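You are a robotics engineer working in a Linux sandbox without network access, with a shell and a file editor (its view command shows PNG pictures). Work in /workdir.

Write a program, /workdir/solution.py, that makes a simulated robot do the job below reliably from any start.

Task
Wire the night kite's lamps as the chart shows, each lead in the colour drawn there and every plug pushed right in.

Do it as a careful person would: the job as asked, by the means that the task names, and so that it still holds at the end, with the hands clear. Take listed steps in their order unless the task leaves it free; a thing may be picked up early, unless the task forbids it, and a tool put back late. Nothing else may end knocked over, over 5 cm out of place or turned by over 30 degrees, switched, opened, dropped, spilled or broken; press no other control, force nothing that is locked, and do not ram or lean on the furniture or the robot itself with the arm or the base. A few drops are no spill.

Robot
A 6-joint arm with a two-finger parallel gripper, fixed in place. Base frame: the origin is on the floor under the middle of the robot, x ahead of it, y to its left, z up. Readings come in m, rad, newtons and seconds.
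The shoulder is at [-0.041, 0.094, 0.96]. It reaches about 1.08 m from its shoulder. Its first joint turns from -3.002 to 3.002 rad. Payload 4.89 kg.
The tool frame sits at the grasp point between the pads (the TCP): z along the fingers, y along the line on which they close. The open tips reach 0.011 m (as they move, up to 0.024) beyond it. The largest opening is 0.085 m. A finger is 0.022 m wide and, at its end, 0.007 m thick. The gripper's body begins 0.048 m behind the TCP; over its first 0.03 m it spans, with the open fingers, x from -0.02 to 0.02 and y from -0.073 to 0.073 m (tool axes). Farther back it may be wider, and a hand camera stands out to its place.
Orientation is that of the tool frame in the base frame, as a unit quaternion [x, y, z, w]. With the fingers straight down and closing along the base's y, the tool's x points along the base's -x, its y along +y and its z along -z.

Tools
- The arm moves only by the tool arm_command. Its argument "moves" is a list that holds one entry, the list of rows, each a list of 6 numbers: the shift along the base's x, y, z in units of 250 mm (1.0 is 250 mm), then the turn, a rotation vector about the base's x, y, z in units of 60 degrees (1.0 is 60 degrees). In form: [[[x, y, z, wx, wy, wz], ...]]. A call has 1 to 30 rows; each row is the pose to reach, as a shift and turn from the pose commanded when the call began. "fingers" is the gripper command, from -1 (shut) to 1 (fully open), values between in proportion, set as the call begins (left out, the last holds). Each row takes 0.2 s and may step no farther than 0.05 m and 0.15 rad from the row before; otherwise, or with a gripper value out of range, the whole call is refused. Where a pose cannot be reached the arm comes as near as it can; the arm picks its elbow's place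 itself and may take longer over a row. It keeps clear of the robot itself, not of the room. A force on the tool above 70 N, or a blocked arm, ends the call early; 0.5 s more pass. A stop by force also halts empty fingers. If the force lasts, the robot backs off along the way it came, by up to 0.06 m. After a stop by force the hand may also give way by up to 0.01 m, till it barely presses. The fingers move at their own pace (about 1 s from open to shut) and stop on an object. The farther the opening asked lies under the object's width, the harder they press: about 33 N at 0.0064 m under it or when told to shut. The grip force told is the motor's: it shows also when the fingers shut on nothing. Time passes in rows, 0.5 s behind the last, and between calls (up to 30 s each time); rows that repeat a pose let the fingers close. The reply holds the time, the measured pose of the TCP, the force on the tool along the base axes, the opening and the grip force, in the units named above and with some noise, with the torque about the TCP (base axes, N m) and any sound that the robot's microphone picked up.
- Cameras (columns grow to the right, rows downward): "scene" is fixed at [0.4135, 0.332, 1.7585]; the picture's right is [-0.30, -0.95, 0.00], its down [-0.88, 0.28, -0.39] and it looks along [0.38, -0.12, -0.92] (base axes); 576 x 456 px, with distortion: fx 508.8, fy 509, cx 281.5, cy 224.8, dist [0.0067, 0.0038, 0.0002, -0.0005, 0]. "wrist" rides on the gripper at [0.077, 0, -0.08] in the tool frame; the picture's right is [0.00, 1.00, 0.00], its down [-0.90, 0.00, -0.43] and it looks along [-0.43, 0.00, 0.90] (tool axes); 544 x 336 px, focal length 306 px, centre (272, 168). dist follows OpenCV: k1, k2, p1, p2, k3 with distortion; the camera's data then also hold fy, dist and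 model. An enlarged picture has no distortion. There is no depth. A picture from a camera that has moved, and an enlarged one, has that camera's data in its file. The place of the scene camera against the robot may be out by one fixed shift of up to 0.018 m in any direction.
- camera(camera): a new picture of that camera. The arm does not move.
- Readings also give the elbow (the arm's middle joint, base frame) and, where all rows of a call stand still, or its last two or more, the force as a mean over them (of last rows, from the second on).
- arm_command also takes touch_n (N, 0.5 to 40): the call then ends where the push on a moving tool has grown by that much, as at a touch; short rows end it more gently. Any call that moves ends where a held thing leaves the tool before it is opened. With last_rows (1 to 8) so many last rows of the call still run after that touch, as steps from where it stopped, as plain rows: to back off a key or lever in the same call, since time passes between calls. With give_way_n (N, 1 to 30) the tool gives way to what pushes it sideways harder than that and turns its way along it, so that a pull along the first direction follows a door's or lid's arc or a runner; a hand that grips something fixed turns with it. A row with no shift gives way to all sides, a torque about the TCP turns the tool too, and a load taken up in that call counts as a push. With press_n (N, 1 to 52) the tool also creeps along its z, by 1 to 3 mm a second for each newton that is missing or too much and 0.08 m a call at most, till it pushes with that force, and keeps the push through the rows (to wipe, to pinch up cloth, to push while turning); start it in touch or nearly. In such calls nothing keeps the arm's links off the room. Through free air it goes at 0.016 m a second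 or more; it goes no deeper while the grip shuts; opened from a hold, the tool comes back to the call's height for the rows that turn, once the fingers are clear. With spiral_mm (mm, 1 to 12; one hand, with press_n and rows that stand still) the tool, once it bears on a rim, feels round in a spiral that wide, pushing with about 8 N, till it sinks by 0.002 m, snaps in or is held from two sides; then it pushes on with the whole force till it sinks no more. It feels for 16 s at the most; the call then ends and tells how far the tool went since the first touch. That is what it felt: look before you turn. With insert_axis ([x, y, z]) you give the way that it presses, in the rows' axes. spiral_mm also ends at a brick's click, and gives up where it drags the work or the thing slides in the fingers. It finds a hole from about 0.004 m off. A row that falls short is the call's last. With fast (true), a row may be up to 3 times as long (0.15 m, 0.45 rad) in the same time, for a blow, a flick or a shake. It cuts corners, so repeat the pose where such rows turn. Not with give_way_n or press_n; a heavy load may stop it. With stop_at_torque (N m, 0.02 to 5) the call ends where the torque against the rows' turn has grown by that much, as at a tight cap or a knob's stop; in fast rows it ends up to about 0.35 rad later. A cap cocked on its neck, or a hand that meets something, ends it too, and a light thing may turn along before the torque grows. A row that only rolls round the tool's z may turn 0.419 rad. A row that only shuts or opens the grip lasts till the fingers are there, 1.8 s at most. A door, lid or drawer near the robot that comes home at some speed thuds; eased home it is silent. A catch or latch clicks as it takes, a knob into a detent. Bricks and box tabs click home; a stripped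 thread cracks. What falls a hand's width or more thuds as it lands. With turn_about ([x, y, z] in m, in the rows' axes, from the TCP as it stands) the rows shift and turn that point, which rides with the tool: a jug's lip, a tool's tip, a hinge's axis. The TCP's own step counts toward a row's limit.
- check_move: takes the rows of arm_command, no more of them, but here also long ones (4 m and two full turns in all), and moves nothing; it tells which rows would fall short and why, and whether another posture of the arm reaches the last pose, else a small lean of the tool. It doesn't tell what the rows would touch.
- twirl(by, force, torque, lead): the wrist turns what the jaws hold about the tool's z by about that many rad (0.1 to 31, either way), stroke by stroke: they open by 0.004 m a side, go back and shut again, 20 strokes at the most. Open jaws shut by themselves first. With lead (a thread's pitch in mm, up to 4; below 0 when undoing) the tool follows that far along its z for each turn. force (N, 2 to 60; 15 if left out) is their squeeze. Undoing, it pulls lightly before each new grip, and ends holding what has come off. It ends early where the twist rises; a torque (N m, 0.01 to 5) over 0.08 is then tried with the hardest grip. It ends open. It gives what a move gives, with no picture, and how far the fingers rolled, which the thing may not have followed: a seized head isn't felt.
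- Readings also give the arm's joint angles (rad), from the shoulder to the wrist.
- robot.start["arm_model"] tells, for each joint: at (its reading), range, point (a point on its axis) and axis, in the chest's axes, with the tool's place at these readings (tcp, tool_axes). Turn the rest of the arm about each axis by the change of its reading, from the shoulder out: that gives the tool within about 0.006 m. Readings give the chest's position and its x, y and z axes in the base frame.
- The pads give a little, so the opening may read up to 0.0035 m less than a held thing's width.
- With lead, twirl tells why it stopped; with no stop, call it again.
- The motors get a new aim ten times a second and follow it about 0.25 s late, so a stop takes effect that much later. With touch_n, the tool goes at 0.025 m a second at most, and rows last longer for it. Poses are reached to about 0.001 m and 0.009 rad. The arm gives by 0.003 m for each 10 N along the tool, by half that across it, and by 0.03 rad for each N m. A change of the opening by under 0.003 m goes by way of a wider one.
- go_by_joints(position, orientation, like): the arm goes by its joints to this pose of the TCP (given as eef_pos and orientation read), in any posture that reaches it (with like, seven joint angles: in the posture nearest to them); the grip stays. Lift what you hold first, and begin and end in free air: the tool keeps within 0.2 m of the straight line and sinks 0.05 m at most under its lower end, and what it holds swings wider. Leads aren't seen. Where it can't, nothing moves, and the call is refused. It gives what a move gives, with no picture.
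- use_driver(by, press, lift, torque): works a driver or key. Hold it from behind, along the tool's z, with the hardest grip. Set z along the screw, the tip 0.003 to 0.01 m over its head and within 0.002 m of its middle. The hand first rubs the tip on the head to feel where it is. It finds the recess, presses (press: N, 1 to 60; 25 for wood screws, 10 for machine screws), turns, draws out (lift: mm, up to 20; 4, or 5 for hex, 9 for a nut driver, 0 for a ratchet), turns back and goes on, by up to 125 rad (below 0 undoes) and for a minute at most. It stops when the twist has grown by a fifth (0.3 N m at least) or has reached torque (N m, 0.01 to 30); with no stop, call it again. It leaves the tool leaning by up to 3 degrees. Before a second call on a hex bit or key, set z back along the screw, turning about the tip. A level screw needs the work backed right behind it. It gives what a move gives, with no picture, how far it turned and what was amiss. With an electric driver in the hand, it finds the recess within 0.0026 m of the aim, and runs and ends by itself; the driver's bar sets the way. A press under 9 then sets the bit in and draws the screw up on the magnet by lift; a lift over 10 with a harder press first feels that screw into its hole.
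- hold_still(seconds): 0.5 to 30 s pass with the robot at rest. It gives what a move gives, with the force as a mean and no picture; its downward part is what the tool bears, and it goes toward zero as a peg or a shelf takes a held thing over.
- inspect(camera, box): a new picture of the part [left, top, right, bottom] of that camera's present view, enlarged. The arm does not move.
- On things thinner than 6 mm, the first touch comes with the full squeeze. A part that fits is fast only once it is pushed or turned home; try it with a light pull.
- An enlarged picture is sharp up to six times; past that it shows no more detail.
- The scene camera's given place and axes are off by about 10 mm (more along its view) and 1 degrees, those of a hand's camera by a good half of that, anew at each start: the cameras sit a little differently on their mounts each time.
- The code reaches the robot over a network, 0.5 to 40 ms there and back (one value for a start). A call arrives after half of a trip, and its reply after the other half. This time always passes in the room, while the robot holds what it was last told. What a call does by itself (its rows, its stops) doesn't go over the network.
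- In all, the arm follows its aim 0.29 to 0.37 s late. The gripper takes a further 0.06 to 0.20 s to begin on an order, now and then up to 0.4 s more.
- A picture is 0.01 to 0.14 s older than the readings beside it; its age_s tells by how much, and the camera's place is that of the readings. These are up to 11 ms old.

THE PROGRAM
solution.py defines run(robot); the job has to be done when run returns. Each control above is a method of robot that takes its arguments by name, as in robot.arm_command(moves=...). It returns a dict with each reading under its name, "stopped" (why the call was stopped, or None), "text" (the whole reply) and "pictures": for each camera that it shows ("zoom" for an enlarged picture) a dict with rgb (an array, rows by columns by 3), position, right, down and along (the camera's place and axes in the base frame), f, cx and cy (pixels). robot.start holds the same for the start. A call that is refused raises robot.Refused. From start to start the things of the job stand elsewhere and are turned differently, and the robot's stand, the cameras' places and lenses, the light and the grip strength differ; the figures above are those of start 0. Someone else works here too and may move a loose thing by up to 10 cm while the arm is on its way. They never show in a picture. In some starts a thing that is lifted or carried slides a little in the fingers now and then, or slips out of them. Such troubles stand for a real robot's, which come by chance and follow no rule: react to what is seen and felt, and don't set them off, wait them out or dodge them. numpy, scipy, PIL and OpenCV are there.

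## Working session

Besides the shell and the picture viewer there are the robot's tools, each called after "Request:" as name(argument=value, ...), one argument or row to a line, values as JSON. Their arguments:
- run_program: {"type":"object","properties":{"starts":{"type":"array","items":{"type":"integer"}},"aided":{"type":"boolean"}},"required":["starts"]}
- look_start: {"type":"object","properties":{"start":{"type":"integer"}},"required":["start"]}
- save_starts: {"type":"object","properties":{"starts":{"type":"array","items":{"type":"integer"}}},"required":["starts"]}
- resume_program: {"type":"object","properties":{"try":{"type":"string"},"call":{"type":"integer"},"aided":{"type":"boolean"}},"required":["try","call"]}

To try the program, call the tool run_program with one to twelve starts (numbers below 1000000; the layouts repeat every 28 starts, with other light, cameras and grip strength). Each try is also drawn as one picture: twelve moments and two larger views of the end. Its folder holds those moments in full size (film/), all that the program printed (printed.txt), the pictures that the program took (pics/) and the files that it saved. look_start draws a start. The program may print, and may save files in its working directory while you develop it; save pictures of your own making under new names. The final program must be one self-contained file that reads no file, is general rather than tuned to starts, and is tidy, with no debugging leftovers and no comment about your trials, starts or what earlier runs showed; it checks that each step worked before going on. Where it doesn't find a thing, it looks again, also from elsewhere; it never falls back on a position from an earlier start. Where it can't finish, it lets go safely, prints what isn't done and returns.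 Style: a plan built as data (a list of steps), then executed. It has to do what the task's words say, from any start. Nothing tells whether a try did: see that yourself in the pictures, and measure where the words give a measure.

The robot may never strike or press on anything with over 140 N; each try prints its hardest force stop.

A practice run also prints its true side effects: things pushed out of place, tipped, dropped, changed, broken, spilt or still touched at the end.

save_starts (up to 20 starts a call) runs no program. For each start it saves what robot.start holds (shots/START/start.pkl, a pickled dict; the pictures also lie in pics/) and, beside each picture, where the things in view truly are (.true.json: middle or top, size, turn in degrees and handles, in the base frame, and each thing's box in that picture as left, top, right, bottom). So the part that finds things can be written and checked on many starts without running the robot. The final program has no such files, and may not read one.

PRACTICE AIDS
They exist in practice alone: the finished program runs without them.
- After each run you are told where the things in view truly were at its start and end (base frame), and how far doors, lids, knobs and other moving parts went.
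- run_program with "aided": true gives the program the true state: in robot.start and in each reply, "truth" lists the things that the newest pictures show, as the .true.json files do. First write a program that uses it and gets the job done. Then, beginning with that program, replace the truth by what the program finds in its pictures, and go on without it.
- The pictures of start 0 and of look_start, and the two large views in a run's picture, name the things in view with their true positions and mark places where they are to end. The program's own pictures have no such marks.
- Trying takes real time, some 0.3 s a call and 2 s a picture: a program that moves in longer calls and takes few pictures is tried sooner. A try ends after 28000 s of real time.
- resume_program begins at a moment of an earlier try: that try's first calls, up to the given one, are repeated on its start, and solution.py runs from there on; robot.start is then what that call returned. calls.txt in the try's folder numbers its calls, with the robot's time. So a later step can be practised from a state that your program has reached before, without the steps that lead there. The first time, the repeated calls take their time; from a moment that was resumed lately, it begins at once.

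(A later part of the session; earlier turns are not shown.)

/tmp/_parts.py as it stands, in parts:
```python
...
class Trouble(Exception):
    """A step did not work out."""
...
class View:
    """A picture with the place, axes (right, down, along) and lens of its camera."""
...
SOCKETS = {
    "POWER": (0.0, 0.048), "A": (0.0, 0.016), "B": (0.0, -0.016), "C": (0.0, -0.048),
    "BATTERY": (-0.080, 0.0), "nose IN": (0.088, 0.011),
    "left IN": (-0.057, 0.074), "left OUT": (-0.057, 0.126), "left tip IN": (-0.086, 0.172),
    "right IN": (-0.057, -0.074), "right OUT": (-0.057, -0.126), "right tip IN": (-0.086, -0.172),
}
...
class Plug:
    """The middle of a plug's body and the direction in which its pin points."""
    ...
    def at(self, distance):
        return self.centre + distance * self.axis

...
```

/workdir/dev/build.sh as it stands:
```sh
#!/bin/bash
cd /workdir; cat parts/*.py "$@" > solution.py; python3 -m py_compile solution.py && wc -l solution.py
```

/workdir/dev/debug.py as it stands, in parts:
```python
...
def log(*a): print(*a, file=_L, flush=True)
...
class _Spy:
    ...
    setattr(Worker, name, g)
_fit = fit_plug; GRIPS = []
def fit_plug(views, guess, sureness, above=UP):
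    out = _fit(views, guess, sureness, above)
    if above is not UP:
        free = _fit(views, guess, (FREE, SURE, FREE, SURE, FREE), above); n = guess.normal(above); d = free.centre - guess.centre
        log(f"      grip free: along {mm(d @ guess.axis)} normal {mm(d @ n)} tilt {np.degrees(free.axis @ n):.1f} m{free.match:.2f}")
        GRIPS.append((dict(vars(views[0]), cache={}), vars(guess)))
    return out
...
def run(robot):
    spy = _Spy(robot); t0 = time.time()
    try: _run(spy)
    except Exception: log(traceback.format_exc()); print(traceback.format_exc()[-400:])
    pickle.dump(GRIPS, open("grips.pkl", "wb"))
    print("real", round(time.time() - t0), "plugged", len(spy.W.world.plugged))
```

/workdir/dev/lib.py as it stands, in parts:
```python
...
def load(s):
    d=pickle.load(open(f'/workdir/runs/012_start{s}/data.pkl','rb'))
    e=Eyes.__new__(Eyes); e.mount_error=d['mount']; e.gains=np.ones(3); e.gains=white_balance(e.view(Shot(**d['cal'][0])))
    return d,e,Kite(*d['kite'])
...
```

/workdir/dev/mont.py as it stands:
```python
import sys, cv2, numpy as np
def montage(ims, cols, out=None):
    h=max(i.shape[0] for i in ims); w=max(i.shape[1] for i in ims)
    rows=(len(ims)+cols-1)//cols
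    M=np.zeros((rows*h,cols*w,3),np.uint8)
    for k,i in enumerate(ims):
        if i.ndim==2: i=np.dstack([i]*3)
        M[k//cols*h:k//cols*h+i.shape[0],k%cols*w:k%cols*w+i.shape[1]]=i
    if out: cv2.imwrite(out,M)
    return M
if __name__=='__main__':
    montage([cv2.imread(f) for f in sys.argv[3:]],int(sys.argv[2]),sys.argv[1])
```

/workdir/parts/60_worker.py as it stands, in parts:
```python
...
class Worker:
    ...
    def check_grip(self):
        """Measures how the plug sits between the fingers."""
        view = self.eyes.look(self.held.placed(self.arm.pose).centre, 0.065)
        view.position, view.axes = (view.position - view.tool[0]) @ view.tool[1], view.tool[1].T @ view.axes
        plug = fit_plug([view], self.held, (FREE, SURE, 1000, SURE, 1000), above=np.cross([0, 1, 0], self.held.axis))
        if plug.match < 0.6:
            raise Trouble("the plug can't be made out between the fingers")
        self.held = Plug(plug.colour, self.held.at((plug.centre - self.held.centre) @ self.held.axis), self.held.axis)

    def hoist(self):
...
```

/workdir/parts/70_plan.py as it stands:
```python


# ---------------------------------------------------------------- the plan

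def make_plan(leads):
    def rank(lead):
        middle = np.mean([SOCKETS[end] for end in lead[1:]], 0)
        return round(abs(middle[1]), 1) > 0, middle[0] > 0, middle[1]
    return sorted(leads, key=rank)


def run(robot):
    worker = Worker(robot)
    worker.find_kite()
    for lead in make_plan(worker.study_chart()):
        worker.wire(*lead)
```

Request:
run_program(
  starts=[13],
  aided=true,
)

```text
start 13: the program ran to its end; ended at 64 s after 35 calls; force stops 0; side effects: night white lead a is still touched; picture: runs/014_start13/film.png
truly, at the start (base frame, m): red lead middle [0.722, 0.114, 0.742]; red plug middle [0.711, 0.185, 0.746], turned 19.0 degrees; red plug middle [0.752, 0.179, 0.746], turned 37.0 degrees; yellow lead middle [0.652, 0.69, 0.742]; yellow plug middle [0.62, 0.621, 0.746], turned 6.0 degrees; yellow plug middle [0.661, 0.615, 0.746], turned 152.0 degrees; white lead middle [0.668, 0.098, 0.742]; white plug middle [0.626, 0.164, 0.746], turned -177.0 degrees; white plug middle [0.666, 0.176, 0.746], turned 20.0 degrees; white lead middle [0.807, 0.645, 0.742]; white plug middle [0.76, 0.582, 0.746], turned 18.0 degrees; white plug middle [0.799, 0.567, 0.746], turned 143.0 degrees; green lead middle [0.634, 0.004, 0.742]; green plug middle [0.604, 0.063, 0.746], turned 160.0 degrees; green plug middle [0.646, 0.07, 0.746], turned 28.0 degrees; green lead middle [0.568, 0.739, 0.742]
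truly, at the end (base frame, m): red lead middle [0.722, 0.114, 0.742]; red plug middle [0.711, 0.185, 0.746], turned 19.0 degrees; red plug middle [0.752, 0.179, 0.746], turned 37.0 degrees; yellow lead middle [0.652, 0.69, 0.742]; yellow plug middle [0.62, 0.621, 0.746], turned 6.0 degrees; yellow plug middle [0.661, 0.615, 0.746], turned 152.0 degrees; white lead middle [0.651, 0.103, 0.992]; white plug middle [0.632, 0.145, 1.06], turned -72.0 degrees; white plug middle [0.663, 0.125, 0.864], turned 153.0 degrees; white lead middle [0.807, 0.645, 0.742]; white plug middle [0.76, 0.582, 0.746], turned 18.0 degrees; white plug middle [0.799, 0.567, 0.746], turned 143.0 degrees; green lead middle [0.634, 0.004, 0.742]; green plug middle [0.604, 0.063, 0.746], turned 160.0 degrees; green plug middle [0.646, 0.07, 0.747], turned 26.0 degrees; green lead middle [0.568, 0.739, 0.742]
!! #34 check_grip: the plug can't be made out between the fingers
             ~^^^^^^^^^^^^
  File "solution.py", line 1325, in plug_first_end
    self.check_grip()
    ~~~~~~~~~~~~~~~^^
  File "solution.py", line 1416, in g
    try: out = f(W, *a, **k)
               ~^^^^^^^^^^^^
  File "solution.py", line 1251, in check_grip
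    raise Trouble("the plug can't be made out between the fingers")
<run_path>.Trouble: the plug can't be made out between the fingers

real 54 plugged 0
```

```bash
cd /workdir && head -c 1800 runs/014_start13/log.txt; ls runs/014_start13/pics | tail -12; cd runs/014_start13/pics; python3 /workdir/dev/mont.py /workdir/v/a.png 2 $(ls *.png | tail -4); wc -l /workdir/parts/*
```

```text
   #14 p8 find_kite -> Kite(origin=array([0.631 , 0.3799, 0.7398]), yaw=np.float64(-0.001594916876818138)) [1.9 -2.9 -4.5 1.4 -4.4 -7.3]
#17 p10 t29 wire ('white', 'B', 'right IN')
   #22 p14 survey -> y[30.2 235.6] y[-11.2 241.6] r[79.6 -196.8] w[-5.0 -217.6] w[34.8 -205.3] w[128.6 202.0] g[-62.7 292.7] g[15.4 -312.4] g[-23.2 306.4] w[167.6 186.4] r[120.8 -202.3] g[-26.2 -318.9]
   #26 p16 look_closely -> white [-4.8 -215.5 6.5] az109 el0 m0.89 err [-0.1 0.4 0.3] from rough [0.2 2.1 0.0] along [1.9] daz-0
   layout B yaw-20 way-45 cost4.1
   #32 p17 pick -> grasp phi40 yaw-71 open25 cost0.7 w0.0128 held-plan [0.0 -0.0 0.2]
      grip free: along [0.8] normal [-2.6] tilt -8.2 m0.60
!! #34 p18 check_grip: the plug can't be made out between the fingers
Traceback (most recent call last):
  File "solution.py", line 1450, in run
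    try: _run(spy)
         ~~~~^^^^^
  File "solution.py", line 1371, in run
    worker.wire(*lead)
    ~~~~~~~~~~~^^^^^^^
  File "solution.py", line 1416, in g
    try: out = f(W, *a, **k)
               ~^^^^^^^^^^^^
  File "solution.py", line 1354, in wire
    self.plug_first_end(colour, ends)
    ~~~~~~~~~~~~~~~~~~~^^^^^^^^^^^^^^
  File "solution.py", line 1416, in g
    try: out = f(W, *a, **k)
               ~^^^^^^^^^^^^
  File "solution.py", line 1325, in plug_first_end
    self.check_grip()
    ~~~~~~~~~~~~~~~^^
  File "solution.py", line 1416, in g
    try: out = f(W, *a, **k)
               ~^^^^^^^^^^^^
  File "solution.py", line 1251, in check_grip
    raise Trouble("the plug can't be made out between the fingers")
<run_path>.Trouble: the plug can't be made out between the fingers

026_zoom.json
026_zoom.png
029_zoom.json
029_zoom.png
031_zoom.json
031_zoom.png
035_zoom.json
035_zoom.png
041_zoom.json
041_zoom.png
042_zoom.json
042_zoom.png
  173 /workdir/parts/10_geometry.py
   49 /workdir/parts/15_hand.py
   99 /workdir/parts/20_kite.py
  151 /workdir/parts/30_plugs.py
   69 /workdir/parts/35_chart.py
  128 /workdir/parts/40_world.py
  279 /workdir/parts/45_planning.py
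   52 /workdir/parts/50_arm.py
  107 /workdir/parts/55_eyes.py
  248 /workdir/parts/60_worker.py
   16 /workdir/parts/70_plan.py
 1371 total
```

View /workdir/v/a.png

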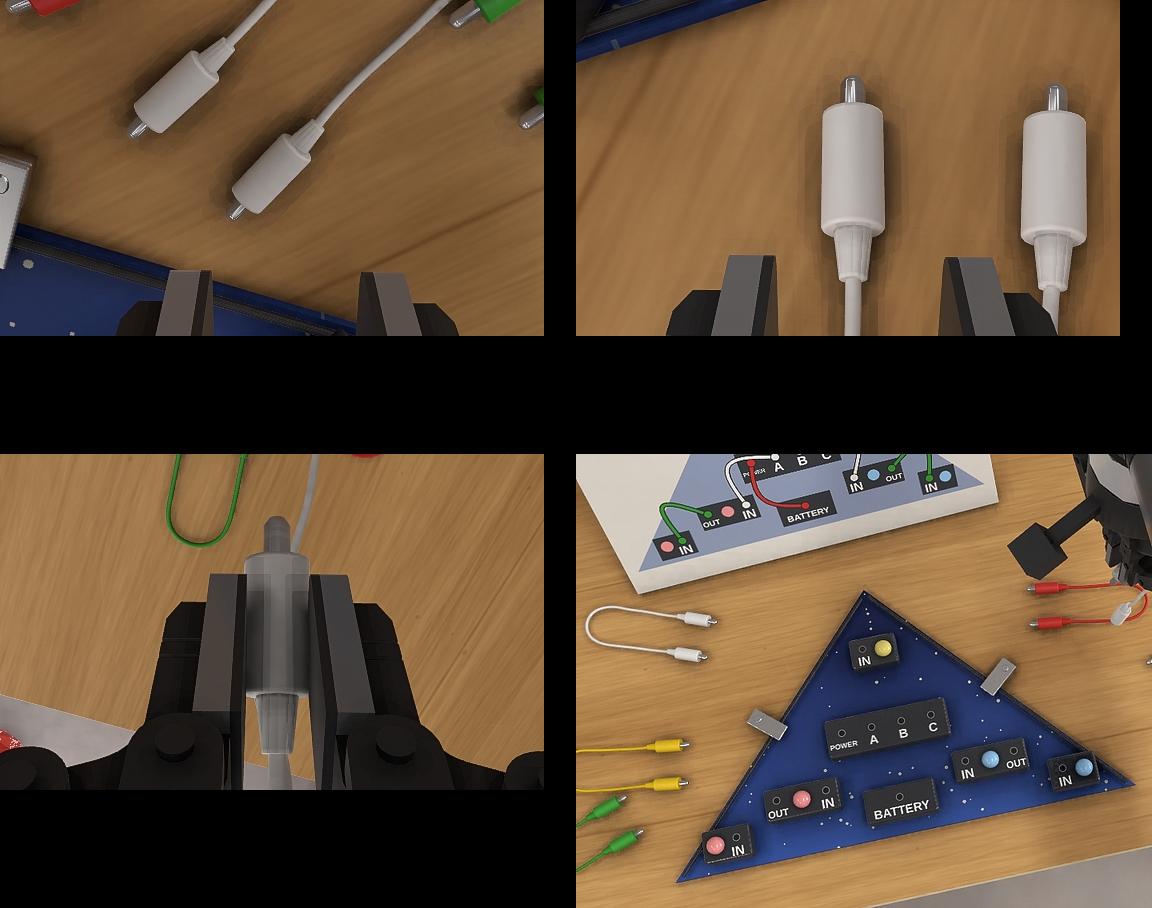

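```bash
cd /workdir && python3 - <<'E'
p='/workdir/parts/60_worker.py'; s=open(p).read()
s=s.replace('''        if plug.match < 0.6:
            raise Trouble("the plug can't be made out between the fingers")
        self.held = Plug(plug.colour, self.held.at((plug.centre - self.held.centre) @ self.held.axis), self.held.axis)
''','')
open(p,'w').write(s)
p='/workdir/parts/70_plan.py'; s=open(p).read()
s=s.replace('''        middle = np.mean([SOCKETS[end] for end in lead[1:]], 0)
        return round(abs(middle[1]), 1) > 0, middle[0] > 0, middle[1]
''','''        return min((np.hypot(*SOCKETS[end]), SOCKETS[end][1]) for end in lead[1:])
''')
open(p,'w').write(s)
p='/workdir/dev/debug.py'; s=open(p).read()
s=s.replace("except Exception: log(traceback.format_exc()); print(traceback.format_exc()[-400:])","except Trouble: pass\n    except Exception: log(traceback.format_exc()); print(traceback.format_exc()[-400:])")
s=s.replace("GRIPS.append((dict(vars(views[0]), cache={}), vars(guess)))","GRIPS.append((dict(vars(views[0]), cache={}), vars(guess), SPY[0].truth))").replace("GRIPS = []","GRIPS = []; SPY = []").replace("spy = _Spy(robot);","spy = _Spy(robot); SPY.append(spy);")
open(p,'w').write(s)
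E
dev/build.sh dev/debug.py
```

```text
1450 solution.py
```

Request:
run_program(
  starts=[13,11],
  aided=true,
)

```text
start 13: the program ran to its end; ended at 296 s after 133 calls; force stops 0; side effects: none; picture: runs/015_start13/film.png
truly, at the start (base frame, m): red lead middle [0.722, 0.114, 0.742]; red plug middle [0.711, 0.185, 0.746], turned 19.0 degrees; red plug middle [0.752, 0.179, 0.746], turned 37.0 degrees; yellow lead middle [0.652, 0.69, 0.742]; yellow plug middle [0.62, 0.621, 0.746], turned 6.0 degrees; yellow plug middle [0.661, 0.615, 0.746], turned 152.0 degrees; white lead middle [0.668, 0.098, 0.742]; white plug middle [0.626, 0.164, 0.746], turned -177.0 degrees; white plug middle [0.666, 0.176, 0.746], turned 20.0 degrees; white lead middle [0.807, 0.645, 0.742]; white plug middle [0.76, 0.582, 0.746], turned 18.0 degrees; white plug middle [0.799, 0.567, 0.746], turned 143.0 degrees; green lead middle [0.634, 0.004, 0.742]; green plug middle [0.604, 0.063, 0.746], turned 160.0 degrees; green plug middle [0.646, 0.07, 0.746], turned 28.0 degrees; green lead middle [0.568, 0.739, 0.742]
truly, at the end (base frame, m): red lead middle [0.722, 0.114, 0.742]; red plug middle [0.711, 0.185, 0.746], turned 28.0 degrees; red plug middle [0.752, 0.179, 0.746], turned 37.0 degrees; yellow lead middle [0.652, 0.69, 0.742]; yellow plug middle [0.62, 0.621, 0.746], turned 6.0 degrees; yellow plug middle [0.661, 0.615, 0.746], turned 152.0 degrees; white lead middle [0.63, 0.435, 0.796]; white plug middle [0.574, 0.454, 0.775], turned 33.0 degrees; green lead middle [0.634, 0.004, 0.742]; green plug middle [0.604, 0.063, 0.746], turned 164.0 degrees; green plug middle [0.646, 0.07, 0.747], turned 27.0 degrees; green lead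 middle [0.568, 0.739, 0.742]; green plug middle [0.569, 0.673, 0.746], turned 39.0 degrees; green plug middle [0.608, 0.686, 0.746], turned -179.0 degrees; wiring chart middle [0.952, 0.425, 0.873], turned -87.0 degrees
!! #132 take_lead: the yellow lead can't be brought within reach
real 282 plugged 4

start 11: the program ran to its end; ended at 103 s after 50 calls; force stops 0; side effects: none; picture: runs/015_start11/film.png
truly, at the start (base frame, m): red lead middle [0.764, -0.126, 0.742]; red plug middle [0.767, -0.054, 0.746], turned 120.0 degrees; red plug middle [0.807, -0.068, 0.746], turned 70.0 degrees; yellow lead middle [0.568, 0.624, 0.742]; yellow plug middle [0.519, 0.565, 0.746], turned -8.0 degrees; yellow plug middle [0.558, 0.549, 0.746], turned 138.0 degrees; white lead middle [0.621, -0.076, 0.742]; white plug middle [0.574, -0.016, 0.746], turned -161.0 degrees; white plug middle [0.611, 0.005, 0.746], turned 48.0 degrees; white lead middle [0.685, 0.496, 0.742]; white plug middle [0.685, 0.418, 0.746], turned 52.0 degrees; white plug middle [0.725, 0.428, 0.746], turned -180.0 degrees; green lead middle [0.695, -0.177, 0.742]; green plug middle [0.652, -0.127, 0.746], turned -165.0 degrees; green plug middle [0.69, -0.111, 0.746], turned 45.0 degrees; green lead middle [0.724, 0.622, 0.742]
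truly, at the end (base frame, m): red plug middle [0.767, -0.054, 0.746], turned 120.0 degrees; red plug middle [0.807, -0.068, 0.746], turned 70.0 degrees; yellow lead middle [0.568, 0.624, 0.742]; yellow plug middle [0.519, 0.565, 0.746], turned -8.0 degrees; yellow plug middle [0.558, 0.549, 0.746], turned 138.0 degrees; white lead middle [0.621, -0.076, 0.742]; white plug middle [0.574, -0.016, 0.746], turned -161.0 degrees; white plug middle [0.611, 0.005, 0.746], turned 48.0 degrees; white lead middle [0.685, 0.144, 0.783]; white plug middle [0.631, 0.214, 0.775], turned 161.0 degrees; white plug middle [0.702, 0.022, 0.752], turned -50.0 degrees; green plug middle [0.652, -0.127, 0.746], turned -165.0 degrees; green plug middle [0.69, -0.111, 0.746], turned 45.0 degrees; green lead middle [0.724, 0.622, 0.742]; green plug middle [0.668, 0.586, 0.746], turned -18.0 degrees; green plug middle [0.7, 0.56, 0.746], turned 121.0 degrees
!! #49 pick: the white plug has moved
real 107 plugged 1
```

```bash
cd /workdir; cut -c1-200 runs/015_start13/log.txt | grep -v "survey ->"
```

```text
   #14 p8 find_kite -> Kite(origin=array([0.631 , 0.3799, 0.7398]), yaw=np.float64(-0.0018807718023108866)) [1.9 -3.0 -4.5 1.3 -4.2 -7.2]
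#17 p10 t28 wire ('white', 'B', 'right IN')
   #26 p16 look_closely -> white [-4.7 -215.5 6.5] az109 el0 m0.89 err [-0.1 0.3 0.3] from rough [0.2 1.9 0.0] along [1.7] daz0
   layout B yaw-20 way-45 cost4.1
   #32 p17 pick -> grasp phi40 yaw-71 open25 cost0.7 w0.0128 held-plan [-0.4 0.0 0.0]
      grip free: along [0.5] normal [-2.9] tilt -7.7 m0.61
   #34 p18 check_grip -> err [-0.1 0.0 -0.5]
      grip free: along [2.0] normal [-51.2] tilt 6.9 m0.20
   #38 p20 check_grip -> err [0.2 -0.3 -0.0]
      #39 heard=snap stop=stopped in row 14: the force on the tool changed by as much  F=[0.3, 0.5, 0.0] w=0.0128 
   #39 p20 push_home -> B yaw-20 off [-0.0 0.1 -0.5]
   #46 p23 look_closely -> white [139.1 -163.3 6.5] az-40 el0 m0.88 err [0.8 -0.7 -0.6] from rough [15.1 -23.8 0.0] along [27.5] daz5
   #51 p24 pick -> grasp phi40 yaw140 open25 cost3.9 w0.0127 held-plan [0.2 -0.0 0.6]
      grip free: along [-0.4] normal [-2.6] tilt -10.1 m0.75
   #54 p25 check_grip -> err [0.1 -0.3 -1.3]
      #55 heard=snap stop=stopped in row 14: the force on the tool changed by as much  F=[0.4, 1.5, 0.9] w=0.0127 
   #55 p25 push_home -> right IN yaw70 off [0.4 0.1 -1.1]
#58 p26 t117 wire ('white', 'A', 'left IN')
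   #67 p32 look_closely -> white [128.5 202.4 6.5] az-111 el0 m0.85 err [-0.1 -0.0 0.4] from rough [-0.2 0.6 0.0] along [-0.5] daz0
   #72 p33 pick -> grasp phi-100 yaw-111 open25 cost0.3 w0.0128 held-plan [-0.5 -0.0 -0.6]
   #90 p41 look_closely -> white [322.0 -507.5 6.5] az-45 el0 m0.89 err [-0.0 -0.3 -0.7] from rough [-0.1 2.6 0.0] along [-1.9] daz0
   layout A yaw0 way53 cost11.4
   #95 p42 pick -> grasp phi45 yaw135 open25 cost0.3 w0.0128 held-plan [-0.1 0.0 0.3]
      grip free: along [-0.8] normal [2.1] tilt 2.7 m0.53
   #97 p43 check_grip -> err [0.5 -0.3 -1.2]
      grip free: along [-4.7] normal [14.4] tilt -29.4 m0.38
   #103 p45 check_grip -> err [0.8 0.3 -0.8]
      #104 heard=snap stop=stopped in row 14: the force on the tool changed by as much  F=[0.4, -0.2, 0.9] w=0.0128 
   #104 p45 push_home -> A yaw0 off [-0.0 0.2 -0.5]
   #111 p48 look_closely -> white [115.2 158.1 8.6] az92 el-8 m0.87 err [-0.6 -0.2 0.4] from rough [8.9 3.1 2.1] along [7.9] daz40
   #116 p49 pick -> grasp phi40 yaw-88 open25 cost3.1 w0.0127 held-plan [-0.2 -0.0 0.6]
      grip free: along [-18.4] normal [20.4] tilt 12.9 m0.34
   #119 p50 check_grip -> err [0.0 0.4 -0.7]
      #120 heard=snap stop=stopped in row 14: the force on the tool changed by as much  F=[0.3, -0.4, 0.6] w=0.0127 
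   #120 p50 push_home -> left IN yaw-80 off [0.1 -0.0 -0.9]
#123 p51 t274 wire ('yellow', 'C', 'nose IN')
   #132 p57 look_closely -> yellow [-11.4 240.9 6.5] az-98 el0 m0.88 err [0.0 -0.2 0.3] from rough [-0.3 -1.0 -0.0] along [1.0] daz-0
!! #132 p57 take_lead: the yellow lead can't be brought within reach
```

```bash
cd /workdir && cut -c1-200 runs/015_start11/log.txt | tail -5; cat > dev/snaps.py <<'E'
import sys,glob,cv2,os
sys.path.insert(0,'/workdir/dev')
from mont import montage
fs=[]
for a in sys.argv[1:]:
    d,*r=a.split(':'); f=sorted(glob.glob(f'/workdir/runs/{d}/snap_*'))
    if r: f=[x for x in f if int(r[0])<=int(os.path.basename(x)[5:8])<=int(r[-1])]
    fs+=f
ims=[]
for f in fs:
    im=cv2.resize(cv2.imread(f),(400,316),interpolation=cv2.INTER_AREA) if len(fs)>6 else cv2.imread(f)
    cv2.putText(im,f.split('/')[-2][4:]+' '+os.path.basename(f)[5:-4],(3,14),0,.5,(0,0,255),2); ims.append(im)
montage(ims,4 if len(fs)>6 else 3,'/workdir/v/a.png')
E
python3 dev/snaps.py 015_start13 015_start11
```

```text
   #39 p20 check_grip -> err [0.1 0.1 -1.2]
      #40 heard=snap stop=None F=[0.0, -1.7, 13.1] w=0.0126 
   #40 p20 push_home -> B yaw-20 off [0.7 0.2 -4.8]
   #47 p23 look_closely -> white [111.6 -185.9 28.3] az-70 el-20 m0.78 err [2.0 8.7 16.3] from rough [-12.7 -46.5 21.8] along [23.9] daz-25
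!! #49 p24 pick: the white plug has moved
```

View /workdir/v/a.png

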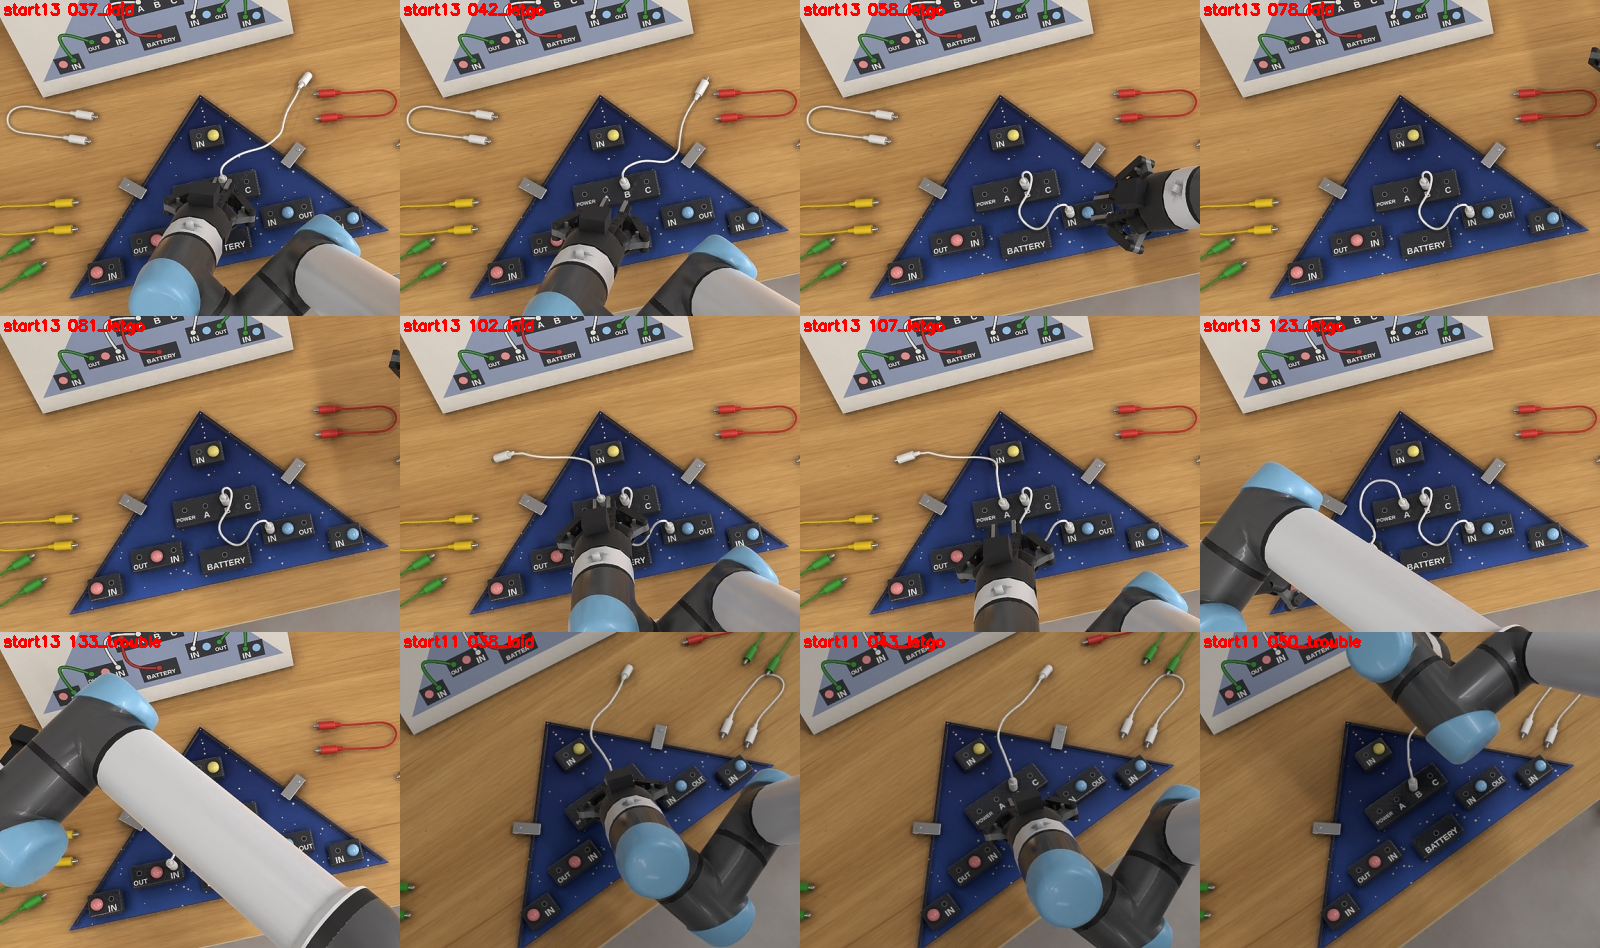

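```bash
cd /workdir/runs/015_start11/pics; ls *.png | tail -8 | tr '\n' ' '; python3 /workdir/dev/mont.py /workdir/v/a.png 3 $(ls *.png | tail -4 | head -3); grep -o '"grip_force": [0-9.]*' -r .. | head -3; ls ..
```

```text
041_zoom.png 047_zoom.png 048_zoom.png 053_zoom.png 055_zoom.png 058_zoom.png 061_zoom.png 062_zoom.png calls.txt
film
film.png
grips.pkl
log.txt
pics
printed.txt
snap_038_laid.jpg
snap_043_letgo.jpg
snap_050_trouble.jpg
solution.py
```

View /workdir/v/a.png

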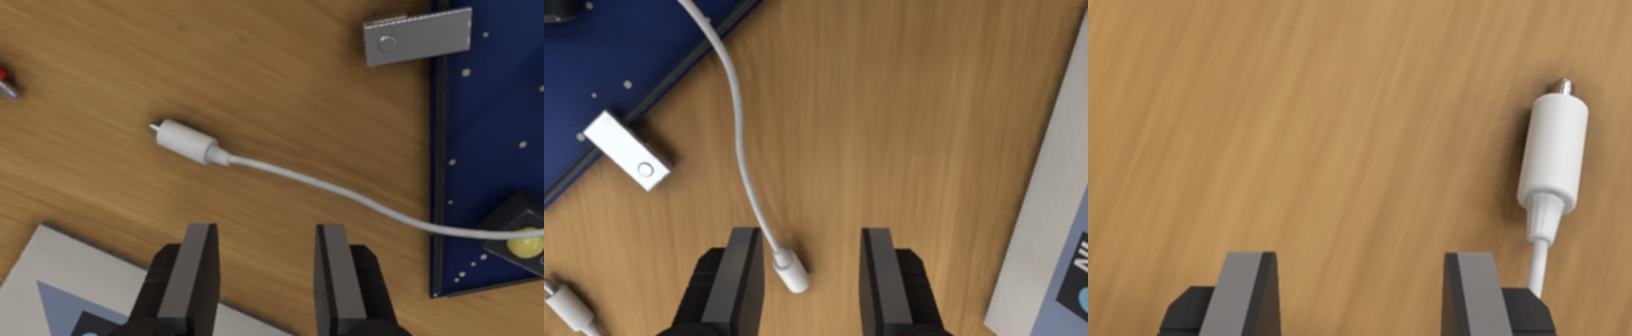

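```bash
cd /workdir && cat > dev/d8.py <<'E'
exec(open('/workdir/dev/lib.py').read())
def grips(run):
    out=[]
    for vd,g,t in pickle.load(open(f'/workdir/runs/{run}/grips.pkl','rb')):
        v=View.__new__(View); v.__dict__.update(vd); out.append((v,Plug(**g),t))
    return out
if __name__=='__main__':
    ims=[]
    for r in sys.argv[1:]:
        for v,g,t in grips(r): ims.append(v.rgb[:,172:372,::-1].copy())
    montage(ims,8,'v/a.png')
E
python3 dev/d8.py 015_start13 015_start11; df -h /workdir | tail -1; du -sh runs
```

```text
/dev/vda        252G  1.8G   80G   3% /
343M	runs
```

View /workdir/v/a.png

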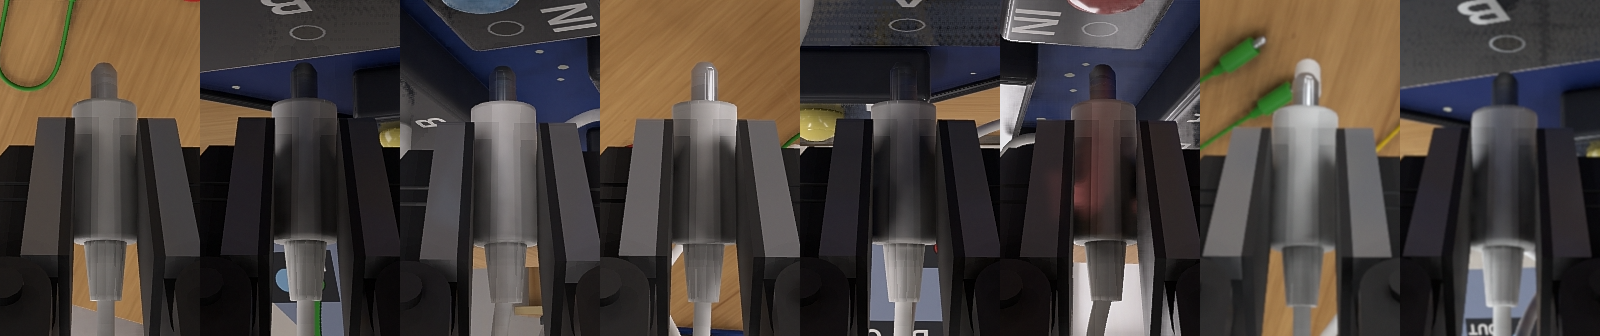

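```bash
cd /workdir && wc -l parts/*.py dev/*.py && ls runs | tail -5
```

```text
  173 parts/10_geometry.py
   49 parts/15_hand.py
   99 parts/20_kite.py
  151 parts/30_plugs.py
   69 parts/35_chart.py
  128 parts/40_world.py
  279 parts/45_planning.py
   52 parts/50_arm.py
  107 parts/55_eyes.py
  245 parts/60_worker.py
   15 parts/70_plan.py
   66 dev/ba0.py
   68 dev/ba0b.py
   19 dev/base0.py
   24 dev/collect.py
    7 dev/d1.py
   16 dev/d2.py
   37 dev/d3.py
   19 dev/d4.py
   19 dev/d5.py
    4 dev/d6.py
   27 dev/d7.py
   11 dev/d8.py
   83 dev/debug.py
  101 dev/k0.py
   24 dev/lib.py
   12 dev/mont.py
   13 dev/snaps.py
   18 dev/t1.py
   16 dev/t2.py
 1951 total
013_start20
013_start25
014_start13
015_start11
015_start13
```

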